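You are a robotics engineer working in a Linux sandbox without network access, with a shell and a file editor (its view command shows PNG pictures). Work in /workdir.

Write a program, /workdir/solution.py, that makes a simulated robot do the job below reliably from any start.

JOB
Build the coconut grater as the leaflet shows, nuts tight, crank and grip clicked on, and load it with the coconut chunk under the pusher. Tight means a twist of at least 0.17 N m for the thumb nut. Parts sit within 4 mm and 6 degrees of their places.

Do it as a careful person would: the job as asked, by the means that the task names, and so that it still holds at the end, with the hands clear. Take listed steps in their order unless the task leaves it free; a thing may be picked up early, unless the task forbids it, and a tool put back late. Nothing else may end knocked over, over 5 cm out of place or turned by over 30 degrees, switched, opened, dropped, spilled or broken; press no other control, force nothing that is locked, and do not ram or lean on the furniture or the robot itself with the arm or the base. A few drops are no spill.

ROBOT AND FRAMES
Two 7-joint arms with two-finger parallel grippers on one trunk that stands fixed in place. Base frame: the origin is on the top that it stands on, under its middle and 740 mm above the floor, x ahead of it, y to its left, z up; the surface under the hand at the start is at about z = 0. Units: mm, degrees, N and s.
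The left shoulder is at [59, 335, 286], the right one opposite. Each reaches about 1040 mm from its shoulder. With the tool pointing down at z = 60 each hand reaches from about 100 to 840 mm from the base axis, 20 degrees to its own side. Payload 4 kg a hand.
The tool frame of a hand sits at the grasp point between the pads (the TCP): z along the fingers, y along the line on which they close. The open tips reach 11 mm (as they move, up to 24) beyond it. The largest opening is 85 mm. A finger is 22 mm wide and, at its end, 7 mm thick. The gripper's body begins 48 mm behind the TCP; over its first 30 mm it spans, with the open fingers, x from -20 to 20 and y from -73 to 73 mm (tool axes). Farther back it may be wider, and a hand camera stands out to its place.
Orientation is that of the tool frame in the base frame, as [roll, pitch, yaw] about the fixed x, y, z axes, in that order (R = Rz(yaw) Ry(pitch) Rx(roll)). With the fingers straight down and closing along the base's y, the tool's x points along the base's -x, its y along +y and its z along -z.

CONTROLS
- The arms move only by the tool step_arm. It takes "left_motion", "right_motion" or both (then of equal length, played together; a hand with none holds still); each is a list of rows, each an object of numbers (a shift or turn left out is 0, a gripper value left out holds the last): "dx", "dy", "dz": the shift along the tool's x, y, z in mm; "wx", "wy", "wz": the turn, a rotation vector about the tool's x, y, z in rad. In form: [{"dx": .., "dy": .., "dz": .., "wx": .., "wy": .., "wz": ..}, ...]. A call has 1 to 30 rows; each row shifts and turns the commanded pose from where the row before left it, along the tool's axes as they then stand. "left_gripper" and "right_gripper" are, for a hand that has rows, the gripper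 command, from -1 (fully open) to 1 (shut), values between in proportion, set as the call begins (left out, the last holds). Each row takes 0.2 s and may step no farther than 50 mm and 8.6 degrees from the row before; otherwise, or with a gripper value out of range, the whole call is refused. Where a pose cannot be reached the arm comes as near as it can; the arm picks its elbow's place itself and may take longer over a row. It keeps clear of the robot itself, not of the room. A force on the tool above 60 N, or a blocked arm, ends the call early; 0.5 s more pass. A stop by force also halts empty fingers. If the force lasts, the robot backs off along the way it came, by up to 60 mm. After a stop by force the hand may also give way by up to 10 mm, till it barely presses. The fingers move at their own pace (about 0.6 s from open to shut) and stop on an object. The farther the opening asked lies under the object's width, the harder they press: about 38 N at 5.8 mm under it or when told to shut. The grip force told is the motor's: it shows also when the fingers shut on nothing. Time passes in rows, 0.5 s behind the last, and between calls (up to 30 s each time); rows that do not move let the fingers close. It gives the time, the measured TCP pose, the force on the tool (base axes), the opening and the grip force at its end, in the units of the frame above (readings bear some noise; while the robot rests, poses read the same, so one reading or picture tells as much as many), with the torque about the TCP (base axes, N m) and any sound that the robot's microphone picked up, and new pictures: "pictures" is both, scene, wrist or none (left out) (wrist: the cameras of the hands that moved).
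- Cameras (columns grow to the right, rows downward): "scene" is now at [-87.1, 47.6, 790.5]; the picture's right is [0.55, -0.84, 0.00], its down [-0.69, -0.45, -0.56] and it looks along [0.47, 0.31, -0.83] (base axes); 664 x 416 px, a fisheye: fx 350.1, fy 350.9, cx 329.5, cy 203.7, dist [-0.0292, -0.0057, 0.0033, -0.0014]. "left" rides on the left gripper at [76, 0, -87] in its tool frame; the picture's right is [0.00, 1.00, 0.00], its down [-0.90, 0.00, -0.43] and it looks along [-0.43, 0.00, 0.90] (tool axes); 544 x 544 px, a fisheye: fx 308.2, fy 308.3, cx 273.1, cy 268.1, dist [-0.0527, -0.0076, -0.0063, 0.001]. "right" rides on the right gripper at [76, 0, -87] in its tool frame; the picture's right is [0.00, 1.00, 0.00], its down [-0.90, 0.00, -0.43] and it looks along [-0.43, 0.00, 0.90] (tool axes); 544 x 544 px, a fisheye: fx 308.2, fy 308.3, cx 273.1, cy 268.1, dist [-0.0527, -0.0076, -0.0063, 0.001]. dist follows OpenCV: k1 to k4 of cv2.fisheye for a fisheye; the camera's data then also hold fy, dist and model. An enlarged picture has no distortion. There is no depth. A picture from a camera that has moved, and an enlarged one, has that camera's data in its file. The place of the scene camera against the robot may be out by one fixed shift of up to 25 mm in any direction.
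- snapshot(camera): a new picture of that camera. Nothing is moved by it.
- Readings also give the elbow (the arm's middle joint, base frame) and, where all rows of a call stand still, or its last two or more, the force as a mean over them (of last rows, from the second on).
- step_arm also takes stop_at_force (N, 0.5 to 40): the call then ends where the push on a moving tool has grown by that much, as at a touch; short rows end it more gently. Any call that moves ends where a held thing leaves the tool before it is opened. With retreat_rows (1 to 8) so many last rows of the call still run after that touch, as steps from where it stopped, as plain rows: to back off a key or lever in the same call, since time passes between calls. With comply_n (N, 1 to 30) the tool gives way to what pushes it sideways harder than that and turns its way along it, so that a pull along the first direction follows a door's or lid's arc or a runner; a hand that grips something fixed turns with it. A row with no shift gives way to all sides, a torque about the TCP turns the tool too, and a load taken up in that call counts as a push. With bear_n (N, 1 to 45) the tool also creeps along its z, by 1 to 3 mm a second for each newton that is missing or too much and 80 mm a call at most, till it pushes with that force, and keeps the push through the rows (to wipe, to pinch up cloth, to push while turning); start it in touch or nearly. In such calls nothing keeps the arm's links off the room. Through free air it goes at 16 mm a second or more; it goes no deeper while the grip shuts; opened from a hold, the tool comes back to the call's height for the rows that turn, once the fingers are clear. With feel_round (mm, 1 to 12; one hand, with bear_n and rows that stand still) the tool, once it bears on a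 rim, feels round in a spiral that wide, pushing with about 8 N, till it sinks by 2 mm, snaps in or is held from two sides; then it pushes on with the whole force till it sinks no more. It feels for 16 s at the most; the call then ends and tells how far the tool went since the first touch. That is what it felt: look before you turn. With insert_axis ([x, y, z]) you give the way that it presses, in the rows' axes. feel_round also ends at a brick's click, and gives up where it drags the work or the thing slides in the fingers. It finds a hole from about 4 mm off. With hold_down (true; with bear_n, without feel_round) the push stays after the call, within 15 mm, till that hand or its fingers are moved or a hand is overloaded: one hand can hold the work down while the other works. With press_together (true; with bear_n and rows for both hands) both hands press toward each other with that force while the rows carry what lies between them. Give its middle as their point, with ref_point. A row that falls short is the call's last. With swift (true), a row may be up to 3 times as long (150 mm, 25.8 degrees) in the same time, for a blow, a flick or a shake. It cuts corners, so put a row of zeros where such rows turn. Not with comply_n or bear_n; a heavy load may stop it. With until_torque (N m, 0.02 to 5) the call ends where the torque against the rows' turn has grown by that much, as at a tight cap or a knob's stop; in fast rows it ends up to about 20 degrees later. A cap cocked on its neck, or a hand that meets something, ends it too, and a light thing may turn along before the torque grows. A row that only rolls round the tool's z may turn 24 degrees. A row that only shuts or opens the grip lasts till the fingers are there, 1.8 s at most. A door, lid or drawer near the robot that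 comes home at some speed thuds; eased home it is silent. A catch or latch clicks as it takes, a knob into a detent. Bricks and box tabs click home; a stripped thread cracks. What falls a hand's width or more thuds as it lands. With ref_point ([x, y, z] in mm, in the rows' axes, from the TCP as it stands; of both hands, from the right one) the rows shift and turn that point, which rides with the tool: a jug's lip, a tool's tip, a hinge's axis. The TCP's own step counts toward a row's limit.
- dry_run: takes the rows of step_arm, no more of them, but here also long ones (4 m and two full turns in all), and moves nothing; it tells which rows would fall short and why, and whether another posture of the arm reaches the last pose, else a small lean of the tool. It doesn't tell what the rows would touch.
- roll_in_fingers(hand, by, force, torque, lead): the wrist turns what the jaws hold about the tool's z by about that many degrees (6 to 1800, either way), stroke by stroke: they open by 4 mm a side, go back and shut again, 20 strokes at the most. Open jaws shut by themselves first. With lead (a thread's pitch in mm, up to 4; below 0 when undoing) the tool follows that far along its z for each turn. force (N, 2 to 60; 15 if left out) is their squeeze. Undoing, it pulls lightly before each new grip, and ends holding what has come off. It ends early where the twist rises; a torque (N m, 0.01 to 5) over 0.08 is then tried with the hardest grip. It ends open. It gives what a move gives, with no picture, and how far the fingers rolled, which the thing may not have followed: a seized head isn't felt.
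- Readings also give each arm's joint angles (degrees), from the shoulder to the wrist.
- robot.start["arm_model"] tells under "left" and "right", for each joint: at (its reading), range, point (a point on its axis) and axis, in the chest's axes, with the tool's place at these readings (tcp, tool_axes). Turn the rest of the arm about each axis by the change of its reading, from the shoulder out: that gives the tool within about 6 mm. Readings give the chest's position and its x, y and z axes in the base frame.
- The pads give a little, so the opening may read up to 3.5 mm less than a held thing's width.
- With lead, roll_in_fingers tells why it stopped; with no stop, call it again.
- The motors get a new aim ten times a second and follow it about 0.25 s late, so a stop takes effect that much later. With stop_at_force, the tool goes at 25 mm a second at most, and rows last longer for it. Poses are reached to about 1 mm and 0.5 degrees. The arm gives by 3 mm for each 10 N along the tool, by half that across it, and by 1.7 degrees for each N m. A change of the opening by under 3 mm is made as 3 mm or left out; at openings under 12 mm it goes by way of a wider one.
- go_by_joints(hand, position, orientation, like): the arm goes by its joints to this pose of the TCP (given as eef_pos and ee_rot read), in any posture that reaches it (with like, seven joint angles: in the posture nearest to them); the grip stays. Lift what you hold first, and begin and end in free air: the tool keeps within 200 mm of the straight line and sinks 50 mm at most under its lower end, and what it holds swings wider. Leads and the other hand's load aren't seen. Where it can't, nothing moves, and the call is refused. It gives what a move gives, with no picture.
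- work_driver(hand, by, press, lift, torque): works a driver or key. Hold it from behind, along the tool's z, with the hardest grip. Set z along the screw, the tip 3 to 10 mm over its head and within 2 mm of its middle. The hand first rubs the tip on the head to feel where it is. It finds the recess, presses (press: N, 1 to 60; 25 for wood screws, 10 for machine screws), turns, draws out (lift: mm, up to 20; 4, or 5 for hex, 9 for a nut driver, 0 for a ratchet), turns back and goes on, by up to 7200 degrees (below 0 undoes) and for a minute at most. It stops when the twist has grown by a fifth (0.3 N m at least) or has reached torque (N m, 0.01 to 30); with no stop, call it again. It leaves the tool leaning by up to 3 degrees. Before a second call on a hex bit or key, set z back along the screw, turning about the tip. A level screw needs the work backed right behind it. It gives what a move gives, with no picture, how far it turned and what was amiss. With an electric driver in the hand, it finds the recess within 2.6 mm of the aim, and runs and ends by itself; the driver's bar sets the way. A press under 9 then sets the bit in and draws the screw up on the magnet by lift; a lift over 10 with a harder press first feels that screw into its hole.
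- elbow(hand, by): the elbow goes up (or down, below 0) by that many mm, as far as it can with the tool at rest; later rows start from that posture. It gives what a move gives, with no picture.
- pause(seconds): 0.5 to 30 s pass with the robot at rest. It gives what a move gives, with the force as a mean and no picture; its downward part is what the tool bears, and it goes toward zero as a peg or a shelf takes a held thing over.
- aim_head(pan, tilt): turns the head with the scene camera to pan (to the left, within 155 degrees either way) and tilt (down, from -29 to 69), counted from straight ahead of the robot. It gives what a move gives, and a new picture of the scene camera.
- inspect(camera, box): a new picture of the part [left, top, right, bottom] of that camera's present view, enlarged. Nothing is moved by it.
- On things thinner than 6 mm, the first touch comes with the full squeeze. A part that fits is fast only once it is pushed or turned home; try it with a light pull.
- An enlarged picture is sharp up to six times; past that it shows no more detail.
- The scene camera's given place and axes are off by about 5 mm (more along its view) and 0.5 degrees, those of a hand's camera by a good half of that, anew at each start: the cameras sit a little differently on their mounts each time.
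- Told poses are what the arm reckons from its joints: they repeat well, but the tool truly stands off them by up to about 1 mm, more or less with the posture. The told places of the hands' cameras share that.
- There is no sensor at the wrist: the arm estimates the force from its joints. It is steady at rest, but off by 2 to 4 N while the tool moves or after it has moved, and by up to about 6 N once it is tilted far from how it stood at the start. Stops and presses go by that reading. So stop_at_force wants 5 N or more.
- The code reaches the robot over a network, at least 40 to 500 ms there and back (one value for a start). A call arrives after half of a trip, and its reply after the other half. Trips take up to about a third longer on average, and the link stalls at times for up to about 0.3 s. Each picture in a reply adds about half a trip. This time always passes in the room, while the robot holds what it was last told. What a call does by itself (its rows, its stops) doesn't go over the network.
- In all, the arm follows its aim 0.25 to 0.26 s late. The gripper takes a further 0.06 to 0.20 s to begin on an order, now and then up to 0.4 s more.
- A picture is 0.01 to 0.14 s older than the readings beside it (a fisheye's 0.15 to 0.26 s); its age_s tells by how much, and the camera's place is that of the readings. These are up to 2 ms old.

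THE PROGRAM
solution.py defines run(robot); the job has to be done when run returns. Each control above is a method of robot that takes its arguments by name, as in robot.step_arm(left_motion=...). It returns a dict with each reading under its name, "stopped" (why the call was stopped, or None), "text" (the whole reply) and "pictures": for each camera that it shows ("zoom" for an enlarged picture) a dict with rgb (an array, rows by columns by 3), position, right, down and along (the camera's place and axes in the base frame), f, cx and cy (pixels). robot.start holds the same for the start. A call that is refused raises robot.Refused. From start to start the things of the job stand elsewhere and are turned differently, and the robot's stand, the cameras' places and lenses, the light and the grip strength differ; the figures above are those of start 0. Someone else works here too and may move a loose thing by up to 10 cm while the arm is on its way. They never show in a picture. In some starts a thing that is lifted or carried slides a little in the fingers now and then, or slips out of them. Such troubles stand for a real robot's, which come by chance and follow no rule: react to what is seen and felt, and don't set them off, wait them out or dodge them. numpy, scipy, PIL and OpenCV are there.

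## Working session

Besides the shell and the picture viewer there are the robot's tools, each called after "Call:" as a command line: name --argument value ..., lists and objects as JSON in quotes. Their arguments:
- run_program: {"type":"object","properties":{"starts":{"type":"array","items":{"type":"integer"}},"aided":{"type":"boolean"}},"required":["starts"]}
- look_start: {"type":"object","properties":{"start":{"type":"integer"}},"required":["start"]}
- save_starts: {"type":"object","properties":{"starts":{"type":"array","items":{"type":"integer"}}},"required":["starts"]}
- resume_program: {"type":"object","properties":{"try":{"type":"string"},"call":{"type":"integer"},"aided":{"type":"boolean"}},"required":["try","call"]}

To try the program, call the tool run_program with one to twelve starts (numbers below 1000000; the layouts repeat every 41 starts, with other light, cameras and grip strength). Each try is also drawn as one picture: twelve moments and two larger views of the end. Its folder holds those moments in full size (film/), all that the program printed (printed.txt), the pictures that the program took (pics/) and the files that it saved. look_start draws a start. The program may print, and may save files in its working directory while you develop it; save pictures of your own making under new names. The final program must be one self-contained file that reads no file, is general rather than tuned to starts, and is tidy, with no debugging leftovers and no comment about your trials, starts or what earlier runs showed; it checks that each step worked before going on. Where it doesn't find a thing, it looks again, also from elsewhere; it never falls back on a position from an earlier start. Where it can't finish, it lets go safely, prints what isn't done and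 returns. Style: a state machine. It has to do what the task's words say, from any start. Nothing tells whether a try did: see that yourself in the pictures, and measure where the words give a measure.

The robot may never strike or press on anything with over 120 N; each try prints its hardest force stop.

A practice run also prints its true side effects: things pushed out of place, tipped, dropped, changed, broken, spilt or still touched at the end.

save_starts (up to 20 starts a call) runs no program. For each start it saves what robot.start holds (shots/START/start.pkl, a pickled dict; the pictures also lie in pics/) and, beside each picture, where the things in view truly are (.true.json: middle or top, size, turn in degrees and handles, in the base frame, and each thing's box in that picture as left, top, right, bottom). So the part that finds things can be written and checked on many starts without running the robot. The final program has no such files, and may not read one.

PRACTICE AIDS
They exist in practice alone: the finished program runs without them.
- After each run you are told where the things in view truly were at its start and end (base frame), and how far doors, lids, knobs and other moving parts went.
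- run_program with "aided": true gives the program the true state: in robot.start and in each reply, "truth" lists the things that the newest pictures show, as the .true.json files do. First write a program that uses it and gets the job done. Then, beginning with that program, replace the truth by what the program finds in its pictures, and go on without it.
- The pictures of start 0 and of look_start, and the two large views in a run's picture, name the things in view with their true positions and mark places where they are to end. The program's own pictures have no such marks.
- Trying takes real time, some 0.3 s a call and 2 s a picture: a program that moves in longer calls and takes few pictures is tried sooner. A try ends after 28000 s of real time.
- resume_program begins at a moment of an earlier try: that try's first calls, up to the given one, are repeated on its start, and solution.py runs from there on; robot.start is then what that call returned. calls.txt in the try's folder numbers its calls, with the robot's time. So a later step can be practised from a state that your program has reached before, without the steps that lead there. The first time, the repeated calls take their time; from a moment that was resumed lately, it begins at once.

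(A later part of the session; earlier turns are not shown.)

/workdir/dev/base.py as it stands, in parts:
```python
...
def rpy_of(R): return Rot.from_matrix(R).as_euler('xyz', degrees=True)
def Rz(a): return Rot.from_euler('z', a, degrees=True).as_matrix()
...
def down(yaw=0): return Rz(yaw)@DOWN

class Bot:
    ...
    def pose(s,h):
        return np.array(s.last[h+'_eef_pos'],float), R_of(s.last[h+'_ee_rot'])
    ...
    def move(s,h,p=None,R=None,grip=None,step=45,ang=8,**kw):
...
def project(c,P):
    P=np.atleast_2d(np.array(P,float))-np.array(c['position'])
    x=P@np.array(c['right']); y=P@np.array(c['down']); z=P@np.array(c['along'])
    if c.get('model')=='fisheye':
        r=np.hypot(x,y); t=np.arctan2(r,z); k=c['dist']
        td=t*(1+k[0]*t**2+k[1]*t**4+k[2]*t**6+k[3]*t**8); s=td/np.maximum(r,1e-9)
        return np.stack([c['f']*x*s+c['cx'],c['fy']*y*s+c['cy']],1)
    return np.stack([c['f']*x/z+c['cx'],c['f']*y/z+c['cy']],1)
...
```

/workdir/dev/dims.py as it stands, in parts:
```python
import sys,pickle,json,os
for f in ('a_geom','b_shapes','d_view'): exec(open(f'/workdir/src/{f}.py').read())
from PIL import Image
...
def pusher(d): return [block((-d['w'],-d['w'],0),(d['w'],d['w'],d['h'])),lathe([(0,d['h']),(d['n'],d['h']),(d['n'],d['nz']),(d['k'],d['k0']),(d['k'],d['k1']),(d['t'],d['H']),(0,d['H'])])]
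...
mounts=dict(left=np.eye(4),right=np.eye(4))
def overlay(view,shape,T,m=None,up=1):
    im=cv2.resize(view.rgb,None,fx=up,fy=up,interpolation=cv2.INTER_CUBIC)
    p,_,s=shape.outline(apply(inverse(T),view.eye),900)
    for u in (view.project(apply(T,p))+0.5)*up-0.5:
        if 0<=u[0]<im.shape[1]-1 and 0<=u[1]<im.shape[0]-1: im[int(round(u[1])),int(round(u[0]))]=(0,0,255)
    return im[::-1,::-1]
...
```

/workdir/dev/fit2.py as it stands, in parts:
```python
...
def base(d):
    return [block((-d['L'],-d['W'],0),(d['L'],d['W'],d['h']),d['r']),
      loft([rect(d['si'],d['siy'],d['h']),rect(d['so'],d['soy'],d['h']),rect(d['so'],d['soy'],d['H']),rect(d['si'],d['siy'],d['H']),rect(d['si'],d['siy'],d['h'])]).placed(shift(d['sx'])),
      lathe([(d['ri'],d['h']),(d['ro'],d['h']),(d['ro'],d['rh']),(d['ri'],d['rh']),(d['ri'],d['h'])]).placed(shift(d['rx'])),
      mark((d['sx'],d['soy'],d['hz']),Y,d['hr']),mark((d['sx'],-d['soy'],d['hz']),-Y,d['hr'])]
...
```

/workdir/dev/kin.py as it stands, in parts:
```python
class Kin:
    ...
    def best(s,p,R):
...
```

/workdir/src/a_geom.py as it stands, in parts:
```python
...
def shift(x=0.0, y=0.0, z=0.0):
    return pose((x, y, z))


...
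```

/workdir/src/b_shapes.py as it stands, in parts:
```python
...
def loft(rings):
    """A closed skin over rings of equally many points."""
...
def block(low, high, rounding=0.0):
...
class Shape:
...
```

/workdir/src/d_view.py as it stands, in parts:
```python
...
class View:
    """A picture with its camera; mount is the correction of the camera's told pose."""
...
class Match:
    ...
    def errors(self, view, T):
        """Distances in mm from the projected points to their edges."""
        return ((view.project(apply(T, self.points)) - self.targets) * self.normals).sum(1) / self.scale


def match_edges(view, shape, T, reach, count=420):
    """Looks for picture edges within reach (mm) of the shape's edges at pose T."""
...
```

View /workdir/pics/a.png

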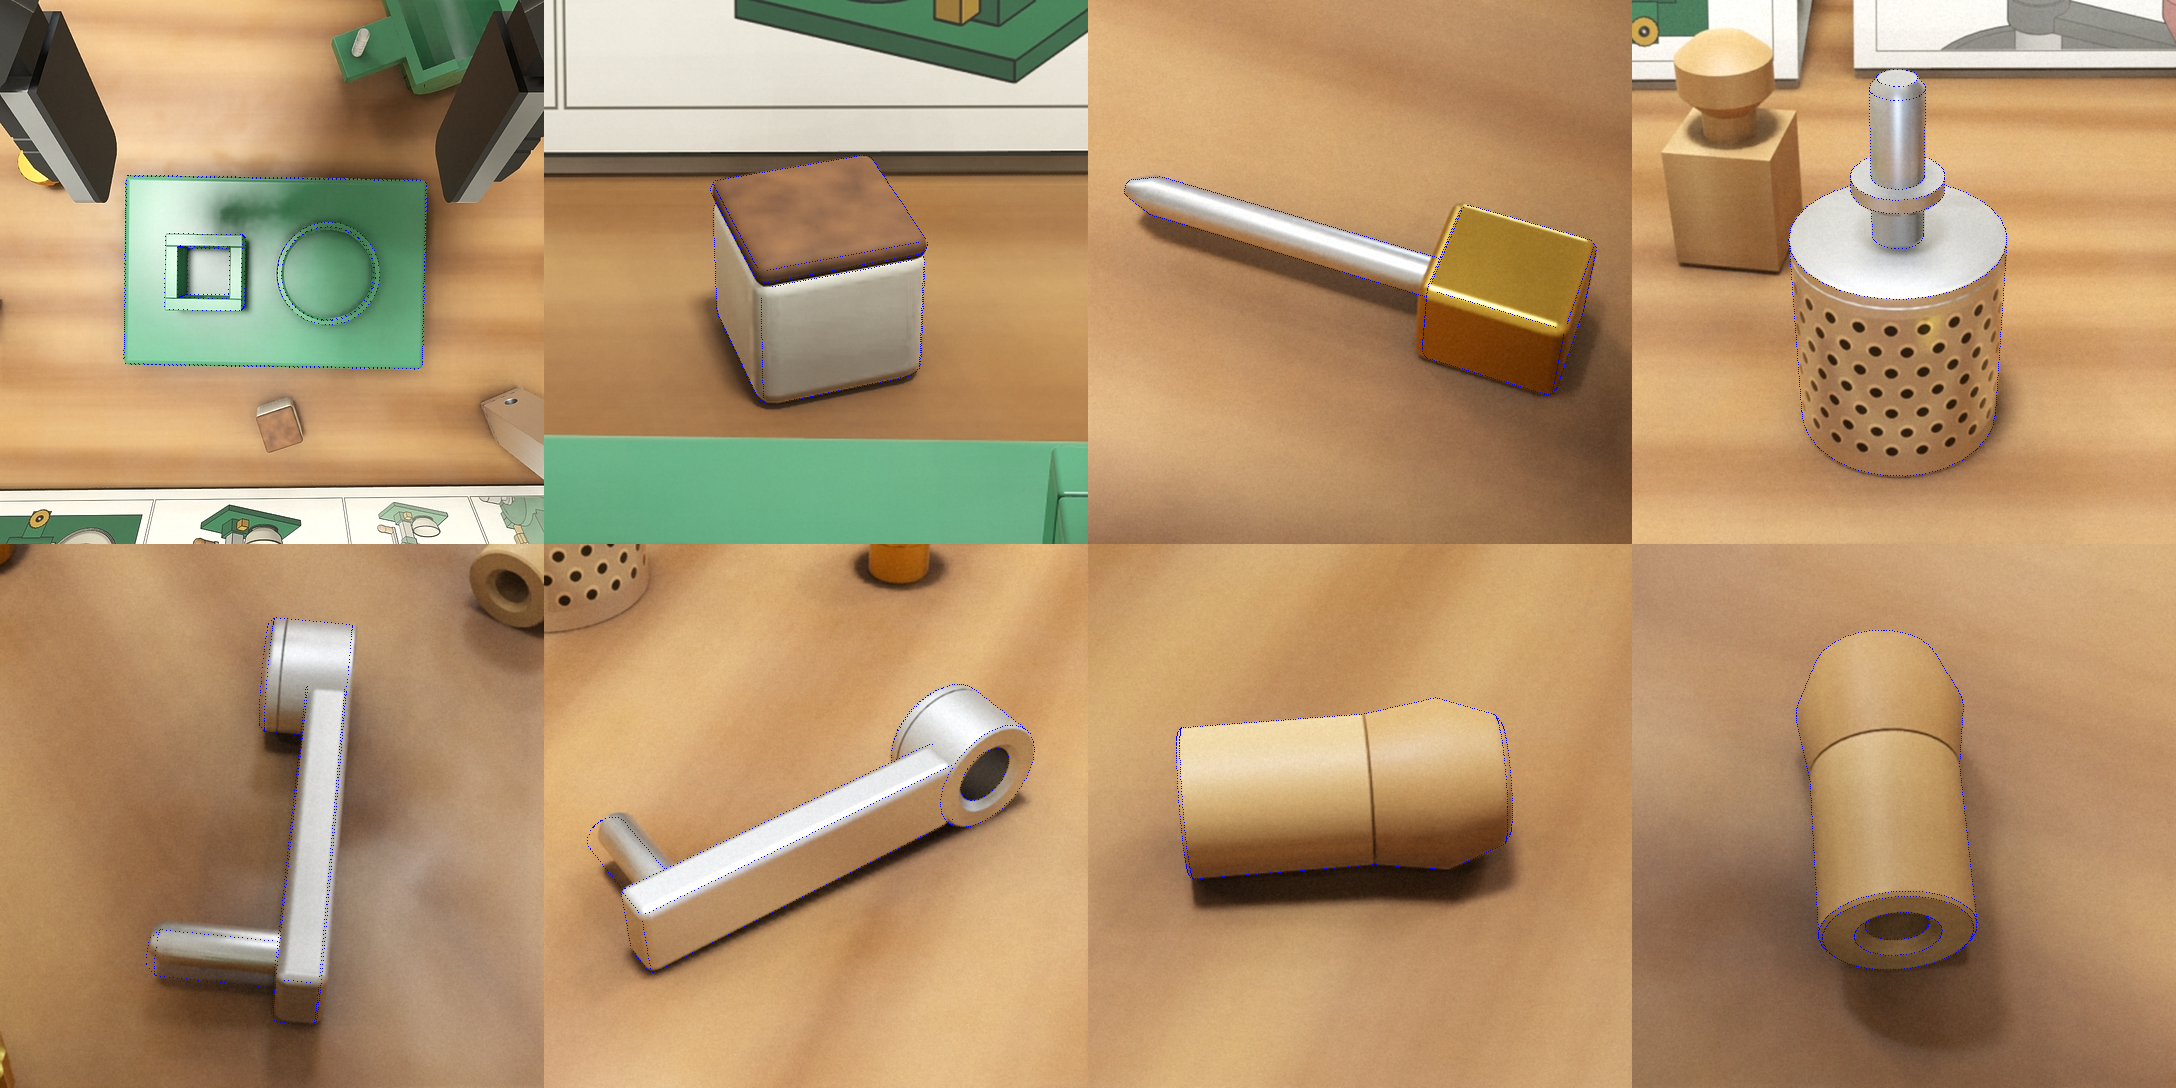

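```bash
cd /workdir
cat > dev/t3.py <<'EOF'
import pickle
def run(robot):
    b=Bot(robot); K={h:Kin(robot.start,h) for h in ('left','right')}
    log=[]
    b.move('right',[300,-330,380])
    def go(h,p,R):
        q,P=K[h].best(np.array(p,float),R)
        b.last=robot.go_by_joints(hand=h,position=list(p),orientation=rpy_of(R).tolist(),like=q.tolist())
    r=robot.aim_head(pan=0,tilt=45); c=r['pictures']['scene']
    a=np.array(c['along']); 
    def shot(tag):
        p,R=b.pose('left'); uv=project(c,p-R[:,2]*70)[0]
        r=robot.inspect(camera='scene',box=[int(uv[0]-80),int(uv[1]-80),int(uv[0]+80),int(uv[1]+80)])
        log.append(dict(tag=tag,p=p,R=R,w=b.last['left_grip_width'],zoom=r['pictures']['zoom']))
    z=np.array([0,-1.,0]); x=a; R1=np.stack([x,np.cross(z,x),z],1); R2=R1@Rz(90)
    p=np.array(c['position'])+a*620+z*30
    go('left',p.tolist(),R1)
    for g in (-1,0.25,1):
        b.last=robot.step_arm(left_motion=[{}]*5,left_gripper=g); print(g,b.last['left_grip_width'],b.last['left_grip_force'],b.last['time']); shot('front')
    go('left',p.tolist(),R2); shot('side')
    go('left',[350,300,250],down(180))
    for g in (1,0.75,0.5,0.25,0,-0.25,-0.5,-0.75,-1):
        b.last=robot.step_arm(left_motion=[{}]*3,left_gripper=g); print(g,b.last['left_grip_width'],b.last['left_grip_force'],b.last['time'])
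        if g in (1,0.5,0,-1):
            r=robot.inspect(camera='left',box=[132,220,412,500]); p,R=b.pose('left')
            log.append(dict(tag='own',p=p,R=R,w=b.last['left_grip_width'],zoom=r['pictures']['zoom']))
    def show(t): print(t,b.last['time'],b.last['left_eef_pos'],b.last['left_ee_rot'],b.last['left_wrist_force'],b.last['left_joint angles'])
    show('0')
    for rows in ([{'dx':40}]*3,[{}],[{}],[{'dx':-0.5}],[{'dx':-0.5}],[{'dx':-0.5}],[{'dy':0.5}],[{'dy':0.5}],[{'dz':0.5}],[{'dz':0.5}],[{'dz':40}]*2+[{}]*2,[{}],[{'dz':-10}]*2,[{}],[{'wz':0.4}]*4,[{}],[{'wz':-0.14,'dy':-40}]*10,[{}],[{}]):
        b.last=robot.step_arm(left_motion=rows); show(str(len(rows))+str(rows[0]))
    print(robot.dry_run(left_motion=[{'wz':-3.0},{'wz':-3.0}]))
    pickle.dump(log,open('views.pkl','wb'))
EOF
cat dev/base.py dev/kin.py dev/t3.py > solution.py
```

```text
(no output)
```

Call:
run_program --starts '[0]'

```text
start 0: the program ran to its end; ended at 73 s after 45 calls; force stops 1, the hardest at 63 N; side effects: pressed on wallx- with the arm or base; picture: runs/006_start0/film.png
truly, at the start (base frame, mm): green grater base middle [435.0, 199.0, 23.0], turned -91.0 degrees; white catch bowl middle [437.0, 444.0, 21.0], turned -155.0 degrees; square post middle [529.0, 353.0, 51.0], turned 112.0 degrees; lock pin middle [160.0, 156.0, 9.0], turned 180.0 degrees; drum cradle middle [295.0, 297.0, 35.0], turned 20.0 degrees; grater drum middle [388.0, -48.0, 46.0], turned 17.0 degrees; feed hood middle [261.0, 448.0, 39.0], turned 123.0 degrees; coconut chunk middle [531.0, 202.0, 12.0], turned -72.0 degrees; wooden pusher middle [465.0, 2.0, 35.0], turned 171.0 degrees; thumb nut middle [304.0, -87.0, 12.0], turned -47.0 degrees; thumb nut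 middle [367.0, 57.0, 12.0], turned -145.0 degrees; grater crank middle [289.0, 26.0, 11.0], turned 54.0 degrees; crank grip middle [188.0, -9.0, 11.0], turned 24.0 degrees; brass top nut middle [380.0, -170.0, 11.0], turned -90.0 degrees; rusty cone middle [450.0, -170.0, 26.0], turned -90.0 degrees; scrap tin middle [260.0, -205.0, 11.0], turned -90.0 degrees
truly, at the end (base frame, mm): green grater base middle [435.0, 199.0, 23.0], turned -91.0 degrees; white catch bowl middle [437.0, 444.0, 21.0], turned -155.0 degrees; square post middle [529.0, 353.0, 51.0], turned 112.0 degrees; lock pin middle [160.0, 156.0, 9.0], turned 180.0 degrees; drum cradle middle [295.0, 297.0, 35.0], turned 20.0 degrees; grater drum middle [388.0, -48.0, 46.0], turned 17.0 degrees; feed hood middle [261.0, 448.0, 39.0], turned 123.0 degrees; coconut chunk middle [531.0, 202.0, 12.0], turned -72.0 degrees; wooden pusher middle [465.0, 2.0, 35.0], turned 171.0 degrees; thumb nut middle [304.0, -87.0, 12.0], turned -47.0 degrees; thumb nut middle [367.0, 57.0, 12.0], turned -145.0 degrees; grater crank middle [289.0, 26.0, 11.0], turned 54.0 degrees; crank grip middle [188.0, -9.0, 11.0], turned 24.0 degrees; coconut grater leaflet middle [682.0, 213.0, 133.0], turned -93.0 degrees; pimento mill middle [400.0, -280.0, 81.0], turned -90.0 degrees; new cone middle [270.0, -350.0, 26.0], turned -90.0 degrees
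, 249.7] [-180.0, 0.0, -0.2] [-1.0, 0.0, -0.1] [-1.4, 17.5, -7.2, 96.7, 2.3, 65.9, -6.2]
1{} 55.3 [470.1, 300.0, 249.7] [-180.0, 0.0, -0.2] [-0.9, -0.1, 0.1] [-1.4, 17.5, -7.2, 96.7, 2.3, 65.9, -6.2]
1{'dx': -0.5} 56.1 [470.1, 300.0, 249.6] [-180.0, 0.0, -0.2] [-0.9, 0.0, 0.1] [-1.4, 17.5, -7.2, 96.7, 2.3, 65.9, -6.2]
1{'dx': -0.5} 56.9 [469.0, 299.9, 249.6] [-180.0, 0.0, -0.2] [-0.9, -0.7, 0.2] [-1.4, 17.4, -7.2, 96.9, 2.3, 65.9, -6.2]
1{'dx': -0.5} 57.6 [469.0, 299.9, 249.6] [-180.0, 0.0, -0.2] [-0.9, -0.7, 0.2] [-1.4, 17.4, -7.2, 96.9, 2.3, 65.9, -6.2]
1{'dy': 0.5} 58.4 [469.0, 299.9, 249.6] [-180.0, 0.0, -0.2] [-0.9, -0.7, 0.4] [-1.4, 17.4, -7.2, 96.9, 2.3, 65.9, -6.2]
1{'dy': 0.5} 59.2 [469.0, 298.8, 249.6] [-180.0, 0.0, -0.2] [-0.4, -0.1, 0.0] [-1.3, 17.4, -7.2, 96.9, 2.3, 65.9, -6.4]
1{'dz': 0.5} 60.0 [469.0, 298.9, 249.6] [-180.0, 0.0, -0.2] [-0.4, -0.2, 0.1] [-1.3, 17.4, -7.2, 96.9, 2.3, 65.9, -6.4]
1{'dz': 0.5} 60.8 [469.1, 298.9, 248.4] [-180.0, 0.0, -0.2] [-1.0, -0.2, -0.2] [-1.3, 17.5, -7.2, 97.0, 2.3, 65.7, -6.4]
4{'dz': 40} 62.2 [468.4, 298.9, 169.0] [-180.0, 0.0, -0.2] [0.3, 1.0, 0.7] [-0.8, 23.1, -6.7, 105.3, 3.3, 51.8, -7.3]
1{} 63.0 [468.5, 298.9, 169.0] [-180.0, 0.0, -0.2] [0.3, 1.0, 0.7] [-0.8, 23.2, -6.7, 105.3, 3.3, 51.8, -7.3]
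2{'dz': -10} 64.0 [468.0, 298.9, 189.2] [-180.0, 0.0, -0.2] [-1.2, 1.9, -0.8] [-0.9, 21.4, -6.8, 103.6, 3.0, 55.2, -6.9]
1{} 64.8 [468.1, 298.9, 189.0] [-180.0, 0.0, -0.2] [-1.2, 1.9, -0.8] [-0.9, 21.4, -6.8, 103.6, 3.0, 55.2, -7.0]
4{'wz': 0.4} 67.4 [468.1, 300.9, 196.7] [-178.5, 2.1, -82.2] [0.0, 2.1, -0.5] [-36.5, 35.1, -65.1, 102.6, 37.7, 66.0, 40.9]
1{} 68.2 [468.1, 300.7, 196.7] [-178.5, 2.1, -82.2] [-0.3, 2.1, -0.5] [-36.5, 35.1, -65.1, 102.6, 37.7, 66.0, 40.9]
10{'wz': -0.14, 'dy': -40} 70.9 [705.0, 475.4, 222.6] [179.9, -2.0, -13.5] [-1.3, 2.3, -0.5] [-23.4, 57.4, -38.9, 36.6, 31.4, 90.5, 14.8]
1{} 71.7 [703.1, 475.0, 223.9] [178.4, -0.6, -13.0] [-1.3, 2.4, 1.2] [-22.5, 59.1, -38.8, 32.3, 31.0, 94.3, 15.8]
1{} 72.5 [703.2, 475.2, 224.0] [178.4, -0.6, -13.0] [-1.2, 2.4, 1.1] [-22.5, 59.1, -38.8, 32.3, 31.0, 94.3, 15.8]
{'stopped': None, 'text': 'left hand would fall short: row 2 (row 2: joint 7 at its end (1 is at the shoulder); short by 0.0 mm and 122.0 degrees; another posture of the arm reaches the last pose)', 'left hand would fall short': 'row 2 (row 2: joint 7 at its end (1 is at the shoulder); short by 0.0 mm and 122.0 degrees; another posture of the arm reaches the last pose)', 'pictures': {}}
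```

```bash
cd /workdir; head -18 runs/006_start0/printed.txt; head -12 runs/006_start0/calls.txt; python3 - <<'EOF'
import pickle, numpy as np
from PIL import Image, ImageDraw
exec(open('dev/base.py').read())
L=pickle.load(open('runs/006_start0/views.pkl','rb'))
M=Image.new('RGB',(664*2,664*2))
for k,v in enumerate(L[:4]):
    im=Image.fromarray(v['zoom']['rgb']); d=ImageDraw.Draw(im); p,R=v['p'],v['R']; print(p,rpy_of(R))
    lat=R[:,1] if v['tag']=='front' else R[:,0]
    for z in range(-200,41,20):
        for y in range(-120,121,20):
            u=project(v['zoom'],p+R[:,2]*z+lat*y)[0]; c=(255,0,0) if z==0 or y==0 else (0,200,255)
            d.ellipse([u[0]-1,u[1]-1,u[0]+1,u[1]+1],fill=c)
    M.paste(im,(664*(k%2),664*(k//2)))
M.save('pics/a.png')
M=Image.new('RGB',(544*4,544))
for k,v in enumerate(L[4:]): M.paste(Image.fromarray(v['zoom']['rgb']),(544*k,0))
M.save('pics/b.png')
EOF
```

```text
-1 85.1 0.1 15.4
0.25 31.5 0.1 17.5
1 0.0 30.5 19.6
1 0.0 31.0 40.6
0.75 10.8 0.0 42.1
0.5 20.7 0.1 43.5
0.25 32.0 0.1 45.0
0 42.8 0.1 46.4
-0.25 52.9 0.1 48.0
-0.5 63.9 0.1 49.4
-0.75 75.2 0.0 50.8
-1 85.1 0.2 52.2
0 52.2 [349.9, 299.6, 249.5] [180.0, 0.0, -0.2] [-0.6, 0.1, 1.1] [-2.4, 2.1, -8.3, 115.8, 0.3, 62.1, -5.9]
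3{'dx': 40} 53.7 [470.6, 299.8, 249.5] [-180.0, 0.2, -0.2] [-0.9, -0.1, 0.2] [-1.4, 17.6, -7.1, 96.5, 2.3, 66.1, -6.2]
1{} 54.5 [470.1, 300.0, 249.7] [-180.0, 0.0, -0.2] [-1.0, 0.0, -0.1] [-1.4, 17.5, -7.2, 96.7, 2.3, 65.9, -6.2]
1{} 55.3 [470.1, 300.0, 249.7] [-180.0, 0.0, -0.2] [-0.9, -0.1, 0.1] [-1.4, 17.5, -7.2, 96.7, 2.3, 65.9, -6.2]
1{'dx': -0.5} 56.1 [470.1, 300.0, 249.6] [-180.0, 0.0, -0.2] [-0.9, 0.0, 0.1] [-1.4, 17.5, -7.2, 96.7, 2.3, 65.9, -6.2]
1{'dx': -0.5} 56.9 [469.0, 299.9, 249.6] [-180.0, 0.0, -0.2] [-0.9, -0.7, 0.2] [-1.4, 17.4, -7.2, 96.9, 2.3, 65.9, -6.2]
1 2.5 s step_arm
2 4.0 s aim_head
3 13.8 s go_by_joints
4 15.4 s step_arm
5 15.4 s inspect
6 17.5 s step_arm
7 17.6 s inspect
8 19.6 s step_arm
9 19.8 s inspect
10 31.2 s go_by_joints
11 31.3 s inspect
12 39.4 s go_by_joints
[381.  -29.6 370.7] [90.1 45.   0.3]
[381.1 -29.6 370.7] [90.1 45.   0.3]
[381.1 -29.6 370.6] [90.1 45.   0.3]
[381.1 -29.4 371.1] [ 89.8 -45.3   0.4]
```

View /workdir/pics/a.png

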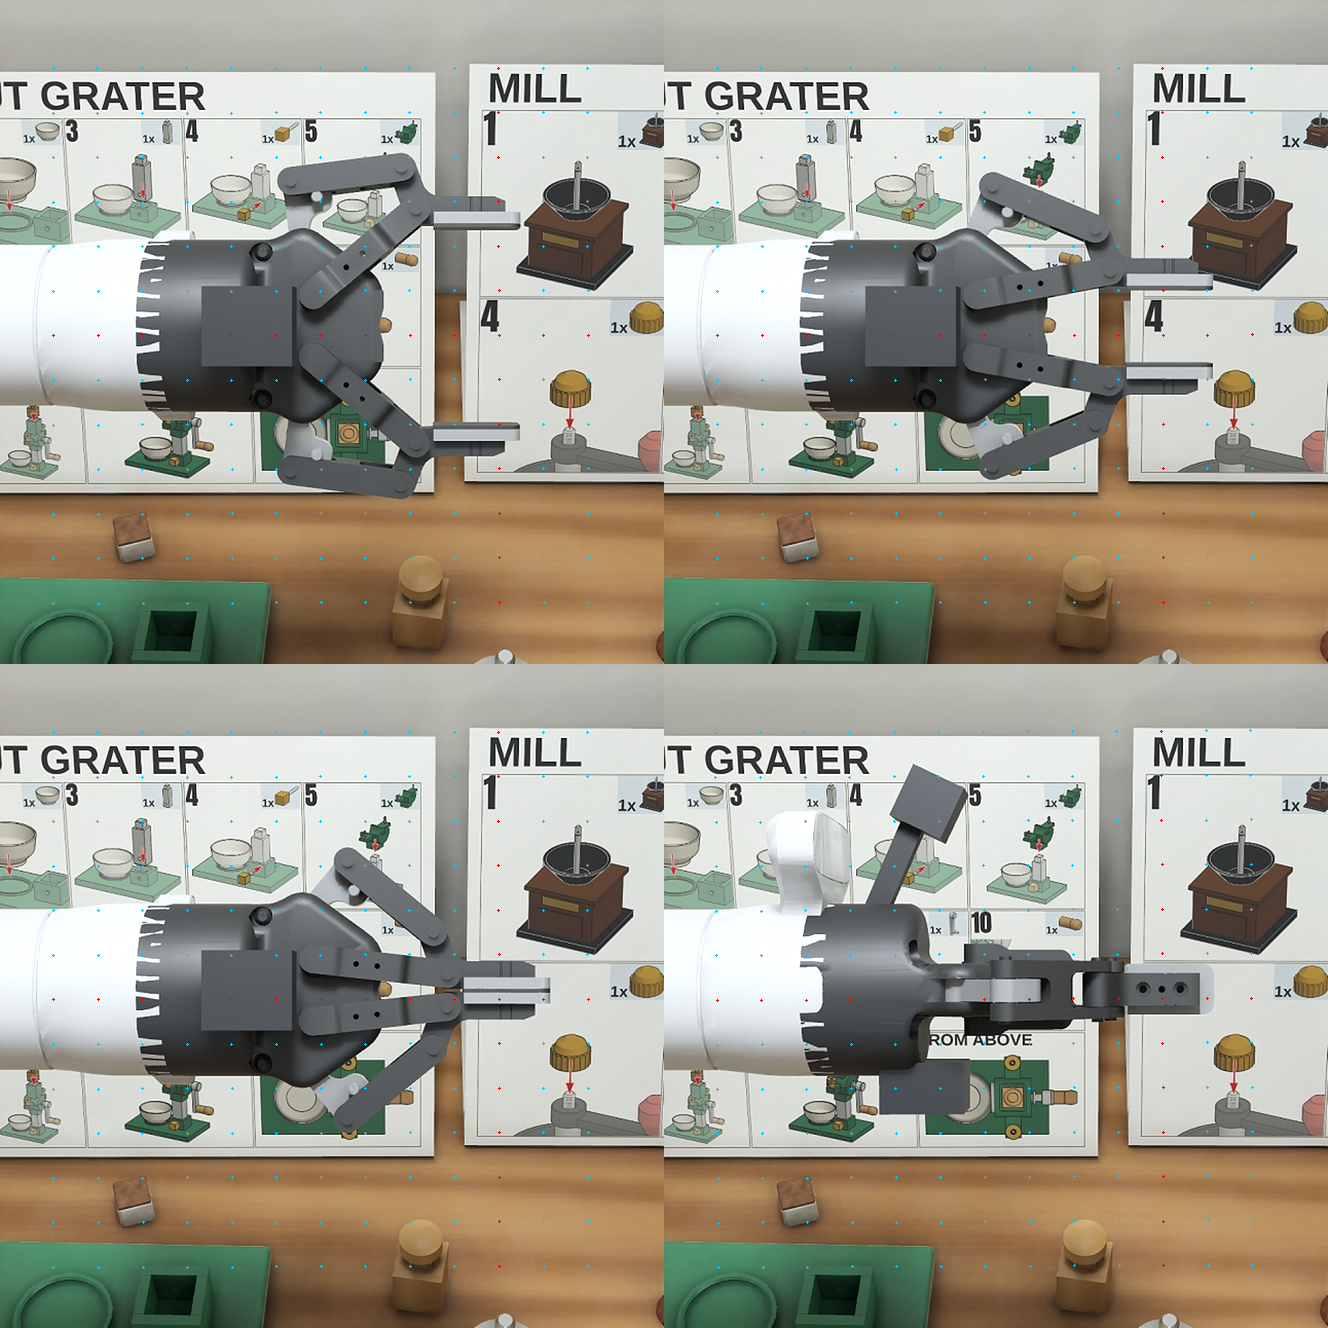

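View /workdir/pics/b.png

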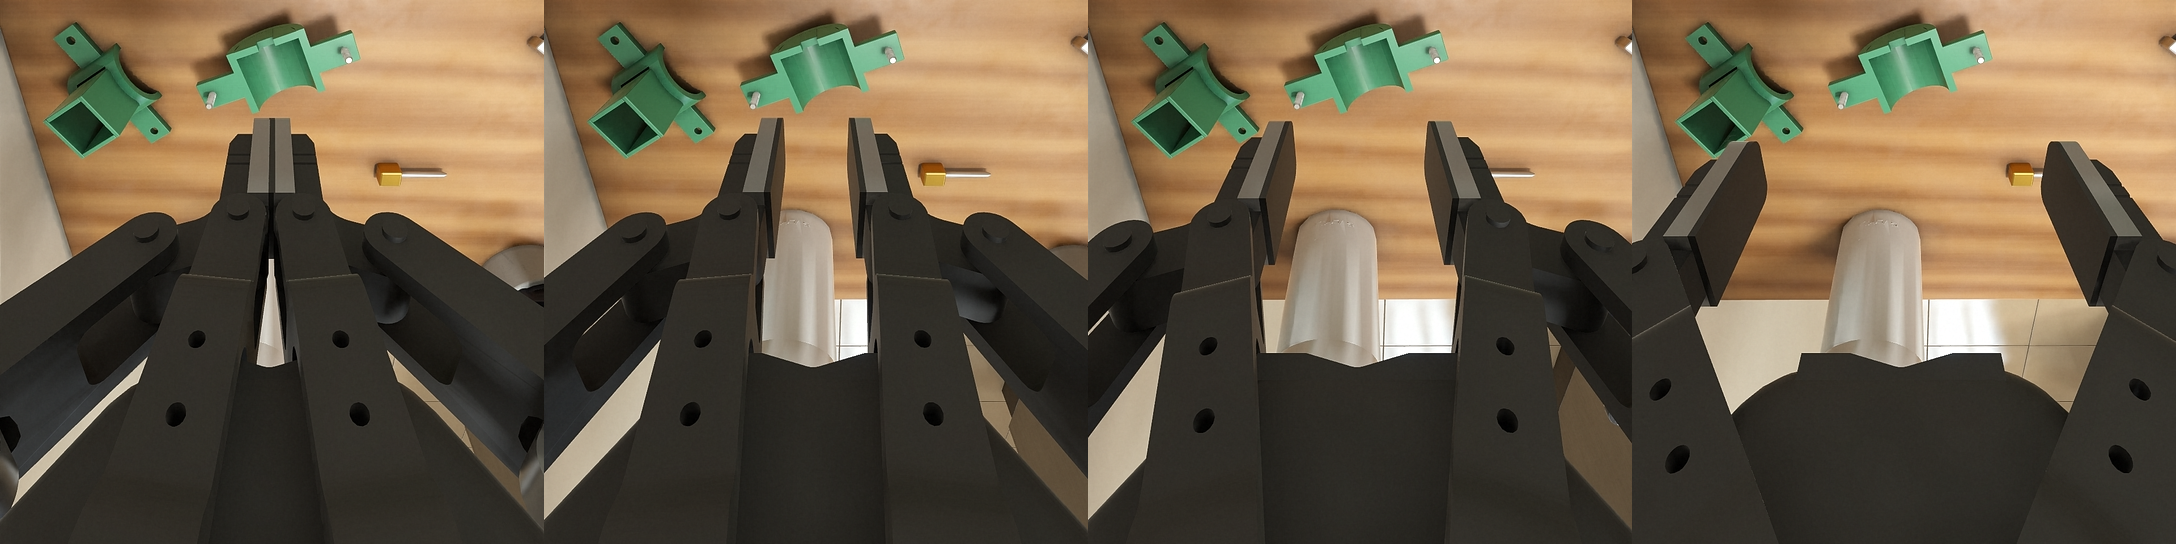

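```bash
cd /workdir
cat > dev/ortho.py <<'EOF'
import pickle
for f in ('a_geom','b_shapes','d_view'): exec(open(f'/workdir/src/{f}.py').read())
from PIL import Image
def ortho(v,res=2.5):
    xs=np.arange(900,-200,-res); ys=np.arange(750,-750,-res)
    P=np.stack([*np.meshgrid(xs,ys,indexing='ij'),np.zeros((len(xs),len(ys)))],-1)
    im=cv2.remap(v.rgb,v.project(P).astype(np.float32),None,cv2.INTER_LINEAR)
    for x in range(-200,901,100):
        cv2.line(im,(0,int((900-x)/res)),(im.shape[1],int((900-x)/res)),(0,200,255),1); cv2.putText(im,str(x),(0,int((900-x)/res)),0,0.35,(255,0,255))
    for y in range(-700,751,100):
        cv2.line(im,(int((750-y)/res),0),(int((750-y)/res),im.shape[0]),(0,200,255),1); cv2.putText(im,str(y),(int((750-y)/res),12),0,0.35,(255,0,255))
    return im
ims=[]
for s,c in ((2,'scene'),(5,'scene'),(10,'scene'),(2,'left'),(0,'left'),(7,'left')):
    d=pickle.load(open(f'/workdir/shots/{s}/start.pkl','rb')); ims.append(ortho(View(d['pictures'][c])))
Image.fromarray(np.vstack([np.hstack(ims[:3]),np.hstack(ims[3:])])).save('/workdir/pics/a.png')
EOF
python3 dev/ortho.py
```

```text
(no output)
```

View /workdir/pics/a.png

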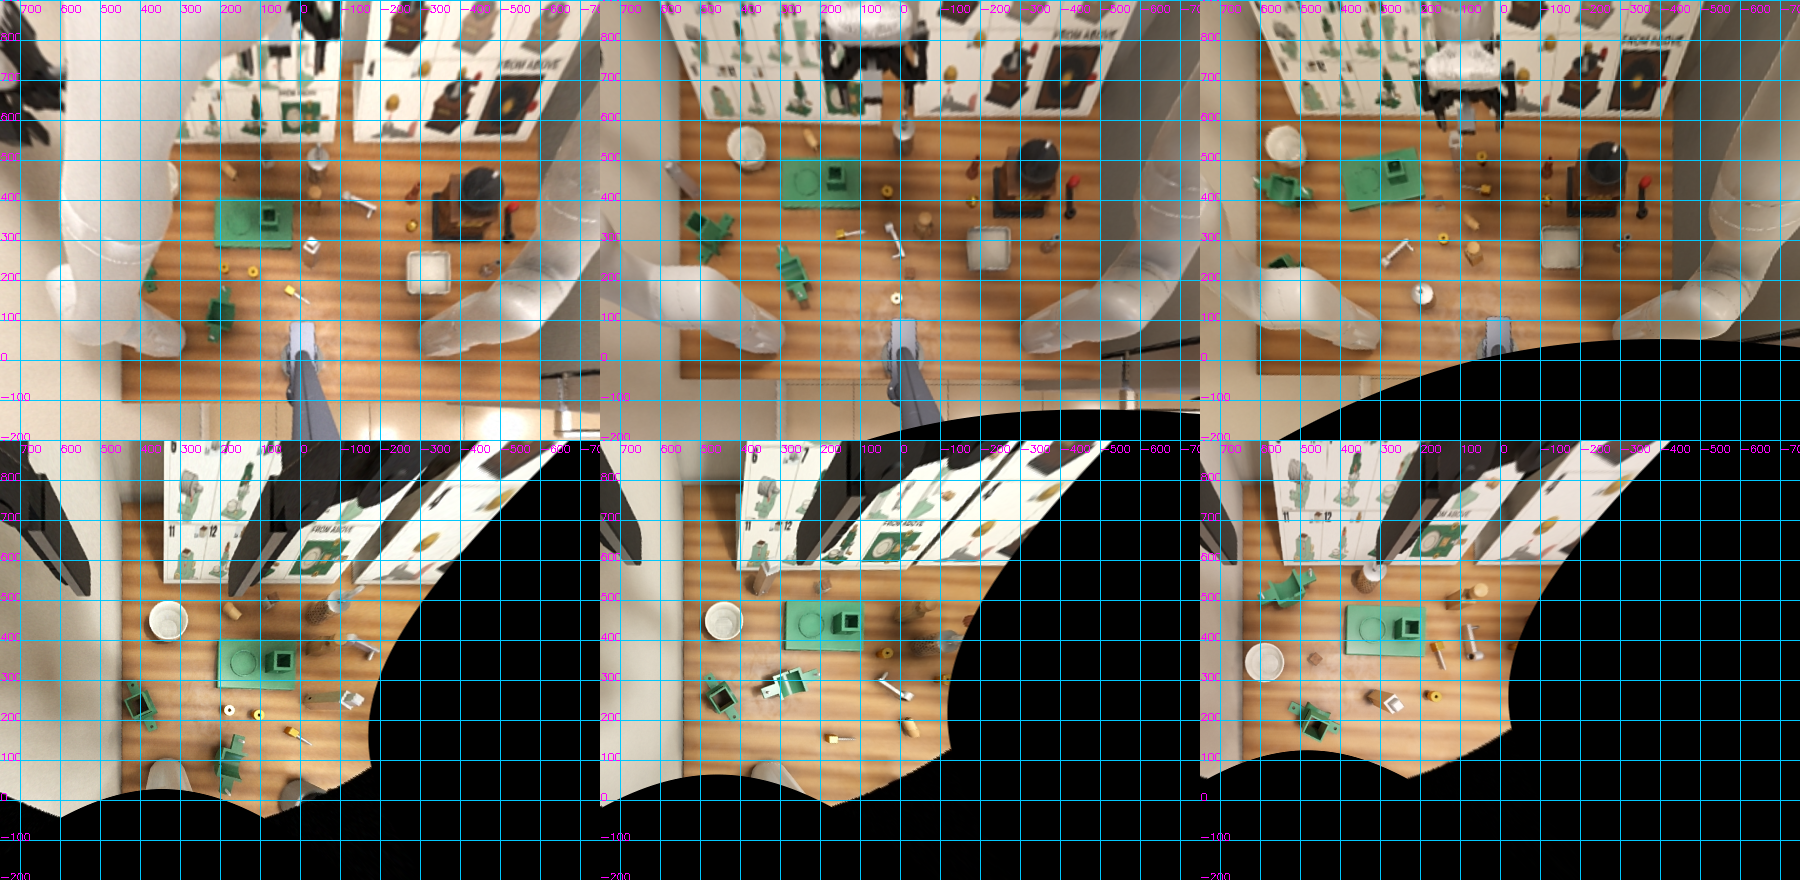

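```bash
cd /workdir
cat > dev/fitfinger.py <<'EOF'
exec(open('/workdir/dev/dims.py').read().split("if __name__")[0])
D_,T_,m_,Ds=pickle.load(open('/workdir/dev/dims2.pkl','rb')); mounts.update(m_)
L6=pickle.load(open('/workdir/runs/006_start0/views.pkl','rb'))[4:]
def tip(w,d): return d['t']-57.15*(1-math.sqrt(1-((w/2-d['o'])/57.15)**2))
def fingers(w,d):
    P=[]; t=tip(w,d)
    for s in (1,-1):
        r=d['r']; out=[(d['hw'],t-d['l'])]+[(d['hw']-r+r*math.cos(a),t-r+r*math.sin(a)) for a in np.linspace(0,np.pi/2,5)]
        out=out+[(-x,z) for x,z in out[::-1]]
        y0=w/2+d['g']
        rings=[[(0,s*y0,t-15)]*len(out),[(x,s*y0,z) for x,z in out],[(x,s*(y0+d['th']),z) for x,z in out],[(0,s*(y0+d['th']),t-15)]*len(out)]
        P.append(loft(rings))
        ys=sorted((s*(y0+d['th']),s*(y0+d['bt'])))
        P.append(block((-d['bw'],ys[0],t-40),(d['bw'],ys[1],t-d['bz'])))
    return P
d=dict(t=24,o=5.2,hw=11,l=37.5,r=4,g=0,th=6.5,bt=13,bw=7.5,bz=6.5)
V=[(View(v['zoom'],mounts['left']),pose(v['p'],v['R']),v['w']) for v in L6]+[(View(L[i]['zoom'],mounts['left']),pose(L[i]['p'],L[i]['R']),85.1) for i in (0,2,4)]
keys=list(d); off=np.zeros(3)
for reach in (2,2,1.5,1,1,0.7,0.7,0.5,0.5):
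    H=np.eye(len(keys)+2)*1.0; g=np.zeros(len(keys)+2)
    for v,T,w in V:
        T=T@shift(*off); S=Shape(fingers(w,d)); m=match_edges(v,S,T,reach,700); ed,t=S.last_samples; ed=ed[S.last_keep]; t=t[S.last_keep]; e=m.errors(v,T)
        J=np.zeros((len(e),len(keys)+2)); J[:,-2]=(m.errors(v,T@shift(0.01))-e)/0.01*0;J[:,-1]=(m.errors(v,T@shift(0,0.01))-e)/0.01
        for j,k in enumerate(keys):
            dd=dict(d); dd[k]+=0.01; s=Shape(fingers(w,dd)); m.points=s.ends[ed,0]+t[:,None]*(s.ends[ed,1]-s.ends[ed,0]); J[:,j]=(m.errors(v,T)-e)/0.01
        ww=m.weights/(1+(e/(0.35*reach))**2)**2*3; H+=J.T@(J*ww[:,None]); g+=J.T@(ww*e)
    x=-np.linalg.solve(H,g); off[:2]+=x[-2:]
    for k,dx in zip(keys,x): d[k]+=dx
print({k:round(v,2) for k,v in d.items()},off)
ims=[overlay(v,Shape(fingers(w,d)),T@shift(*off),up=2)[::-1,::-1] for v,T,w in V]
Image.fromarray(np.vstack([ims[1][150:600],ims[3][200:650],ims[5][650:]])).save('/workdir/pics/a.png')
EOF
python3 dev/fitfinger.py
```

```text
{'t': np.float64(24.41), 'o': np.float64(5.87), 'hw': np.float64(11.03), 'l': np.float64(37.59), 'r': np.float64(4.97), 'g': np.float64(0.28), 'th': np.float64(6.65), 'bt': np.float64(13.37), 'bw': np.float64(7.29), 'bz': np.float64(7.09)} [ 0.         -0.30040572  0.        ]
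```

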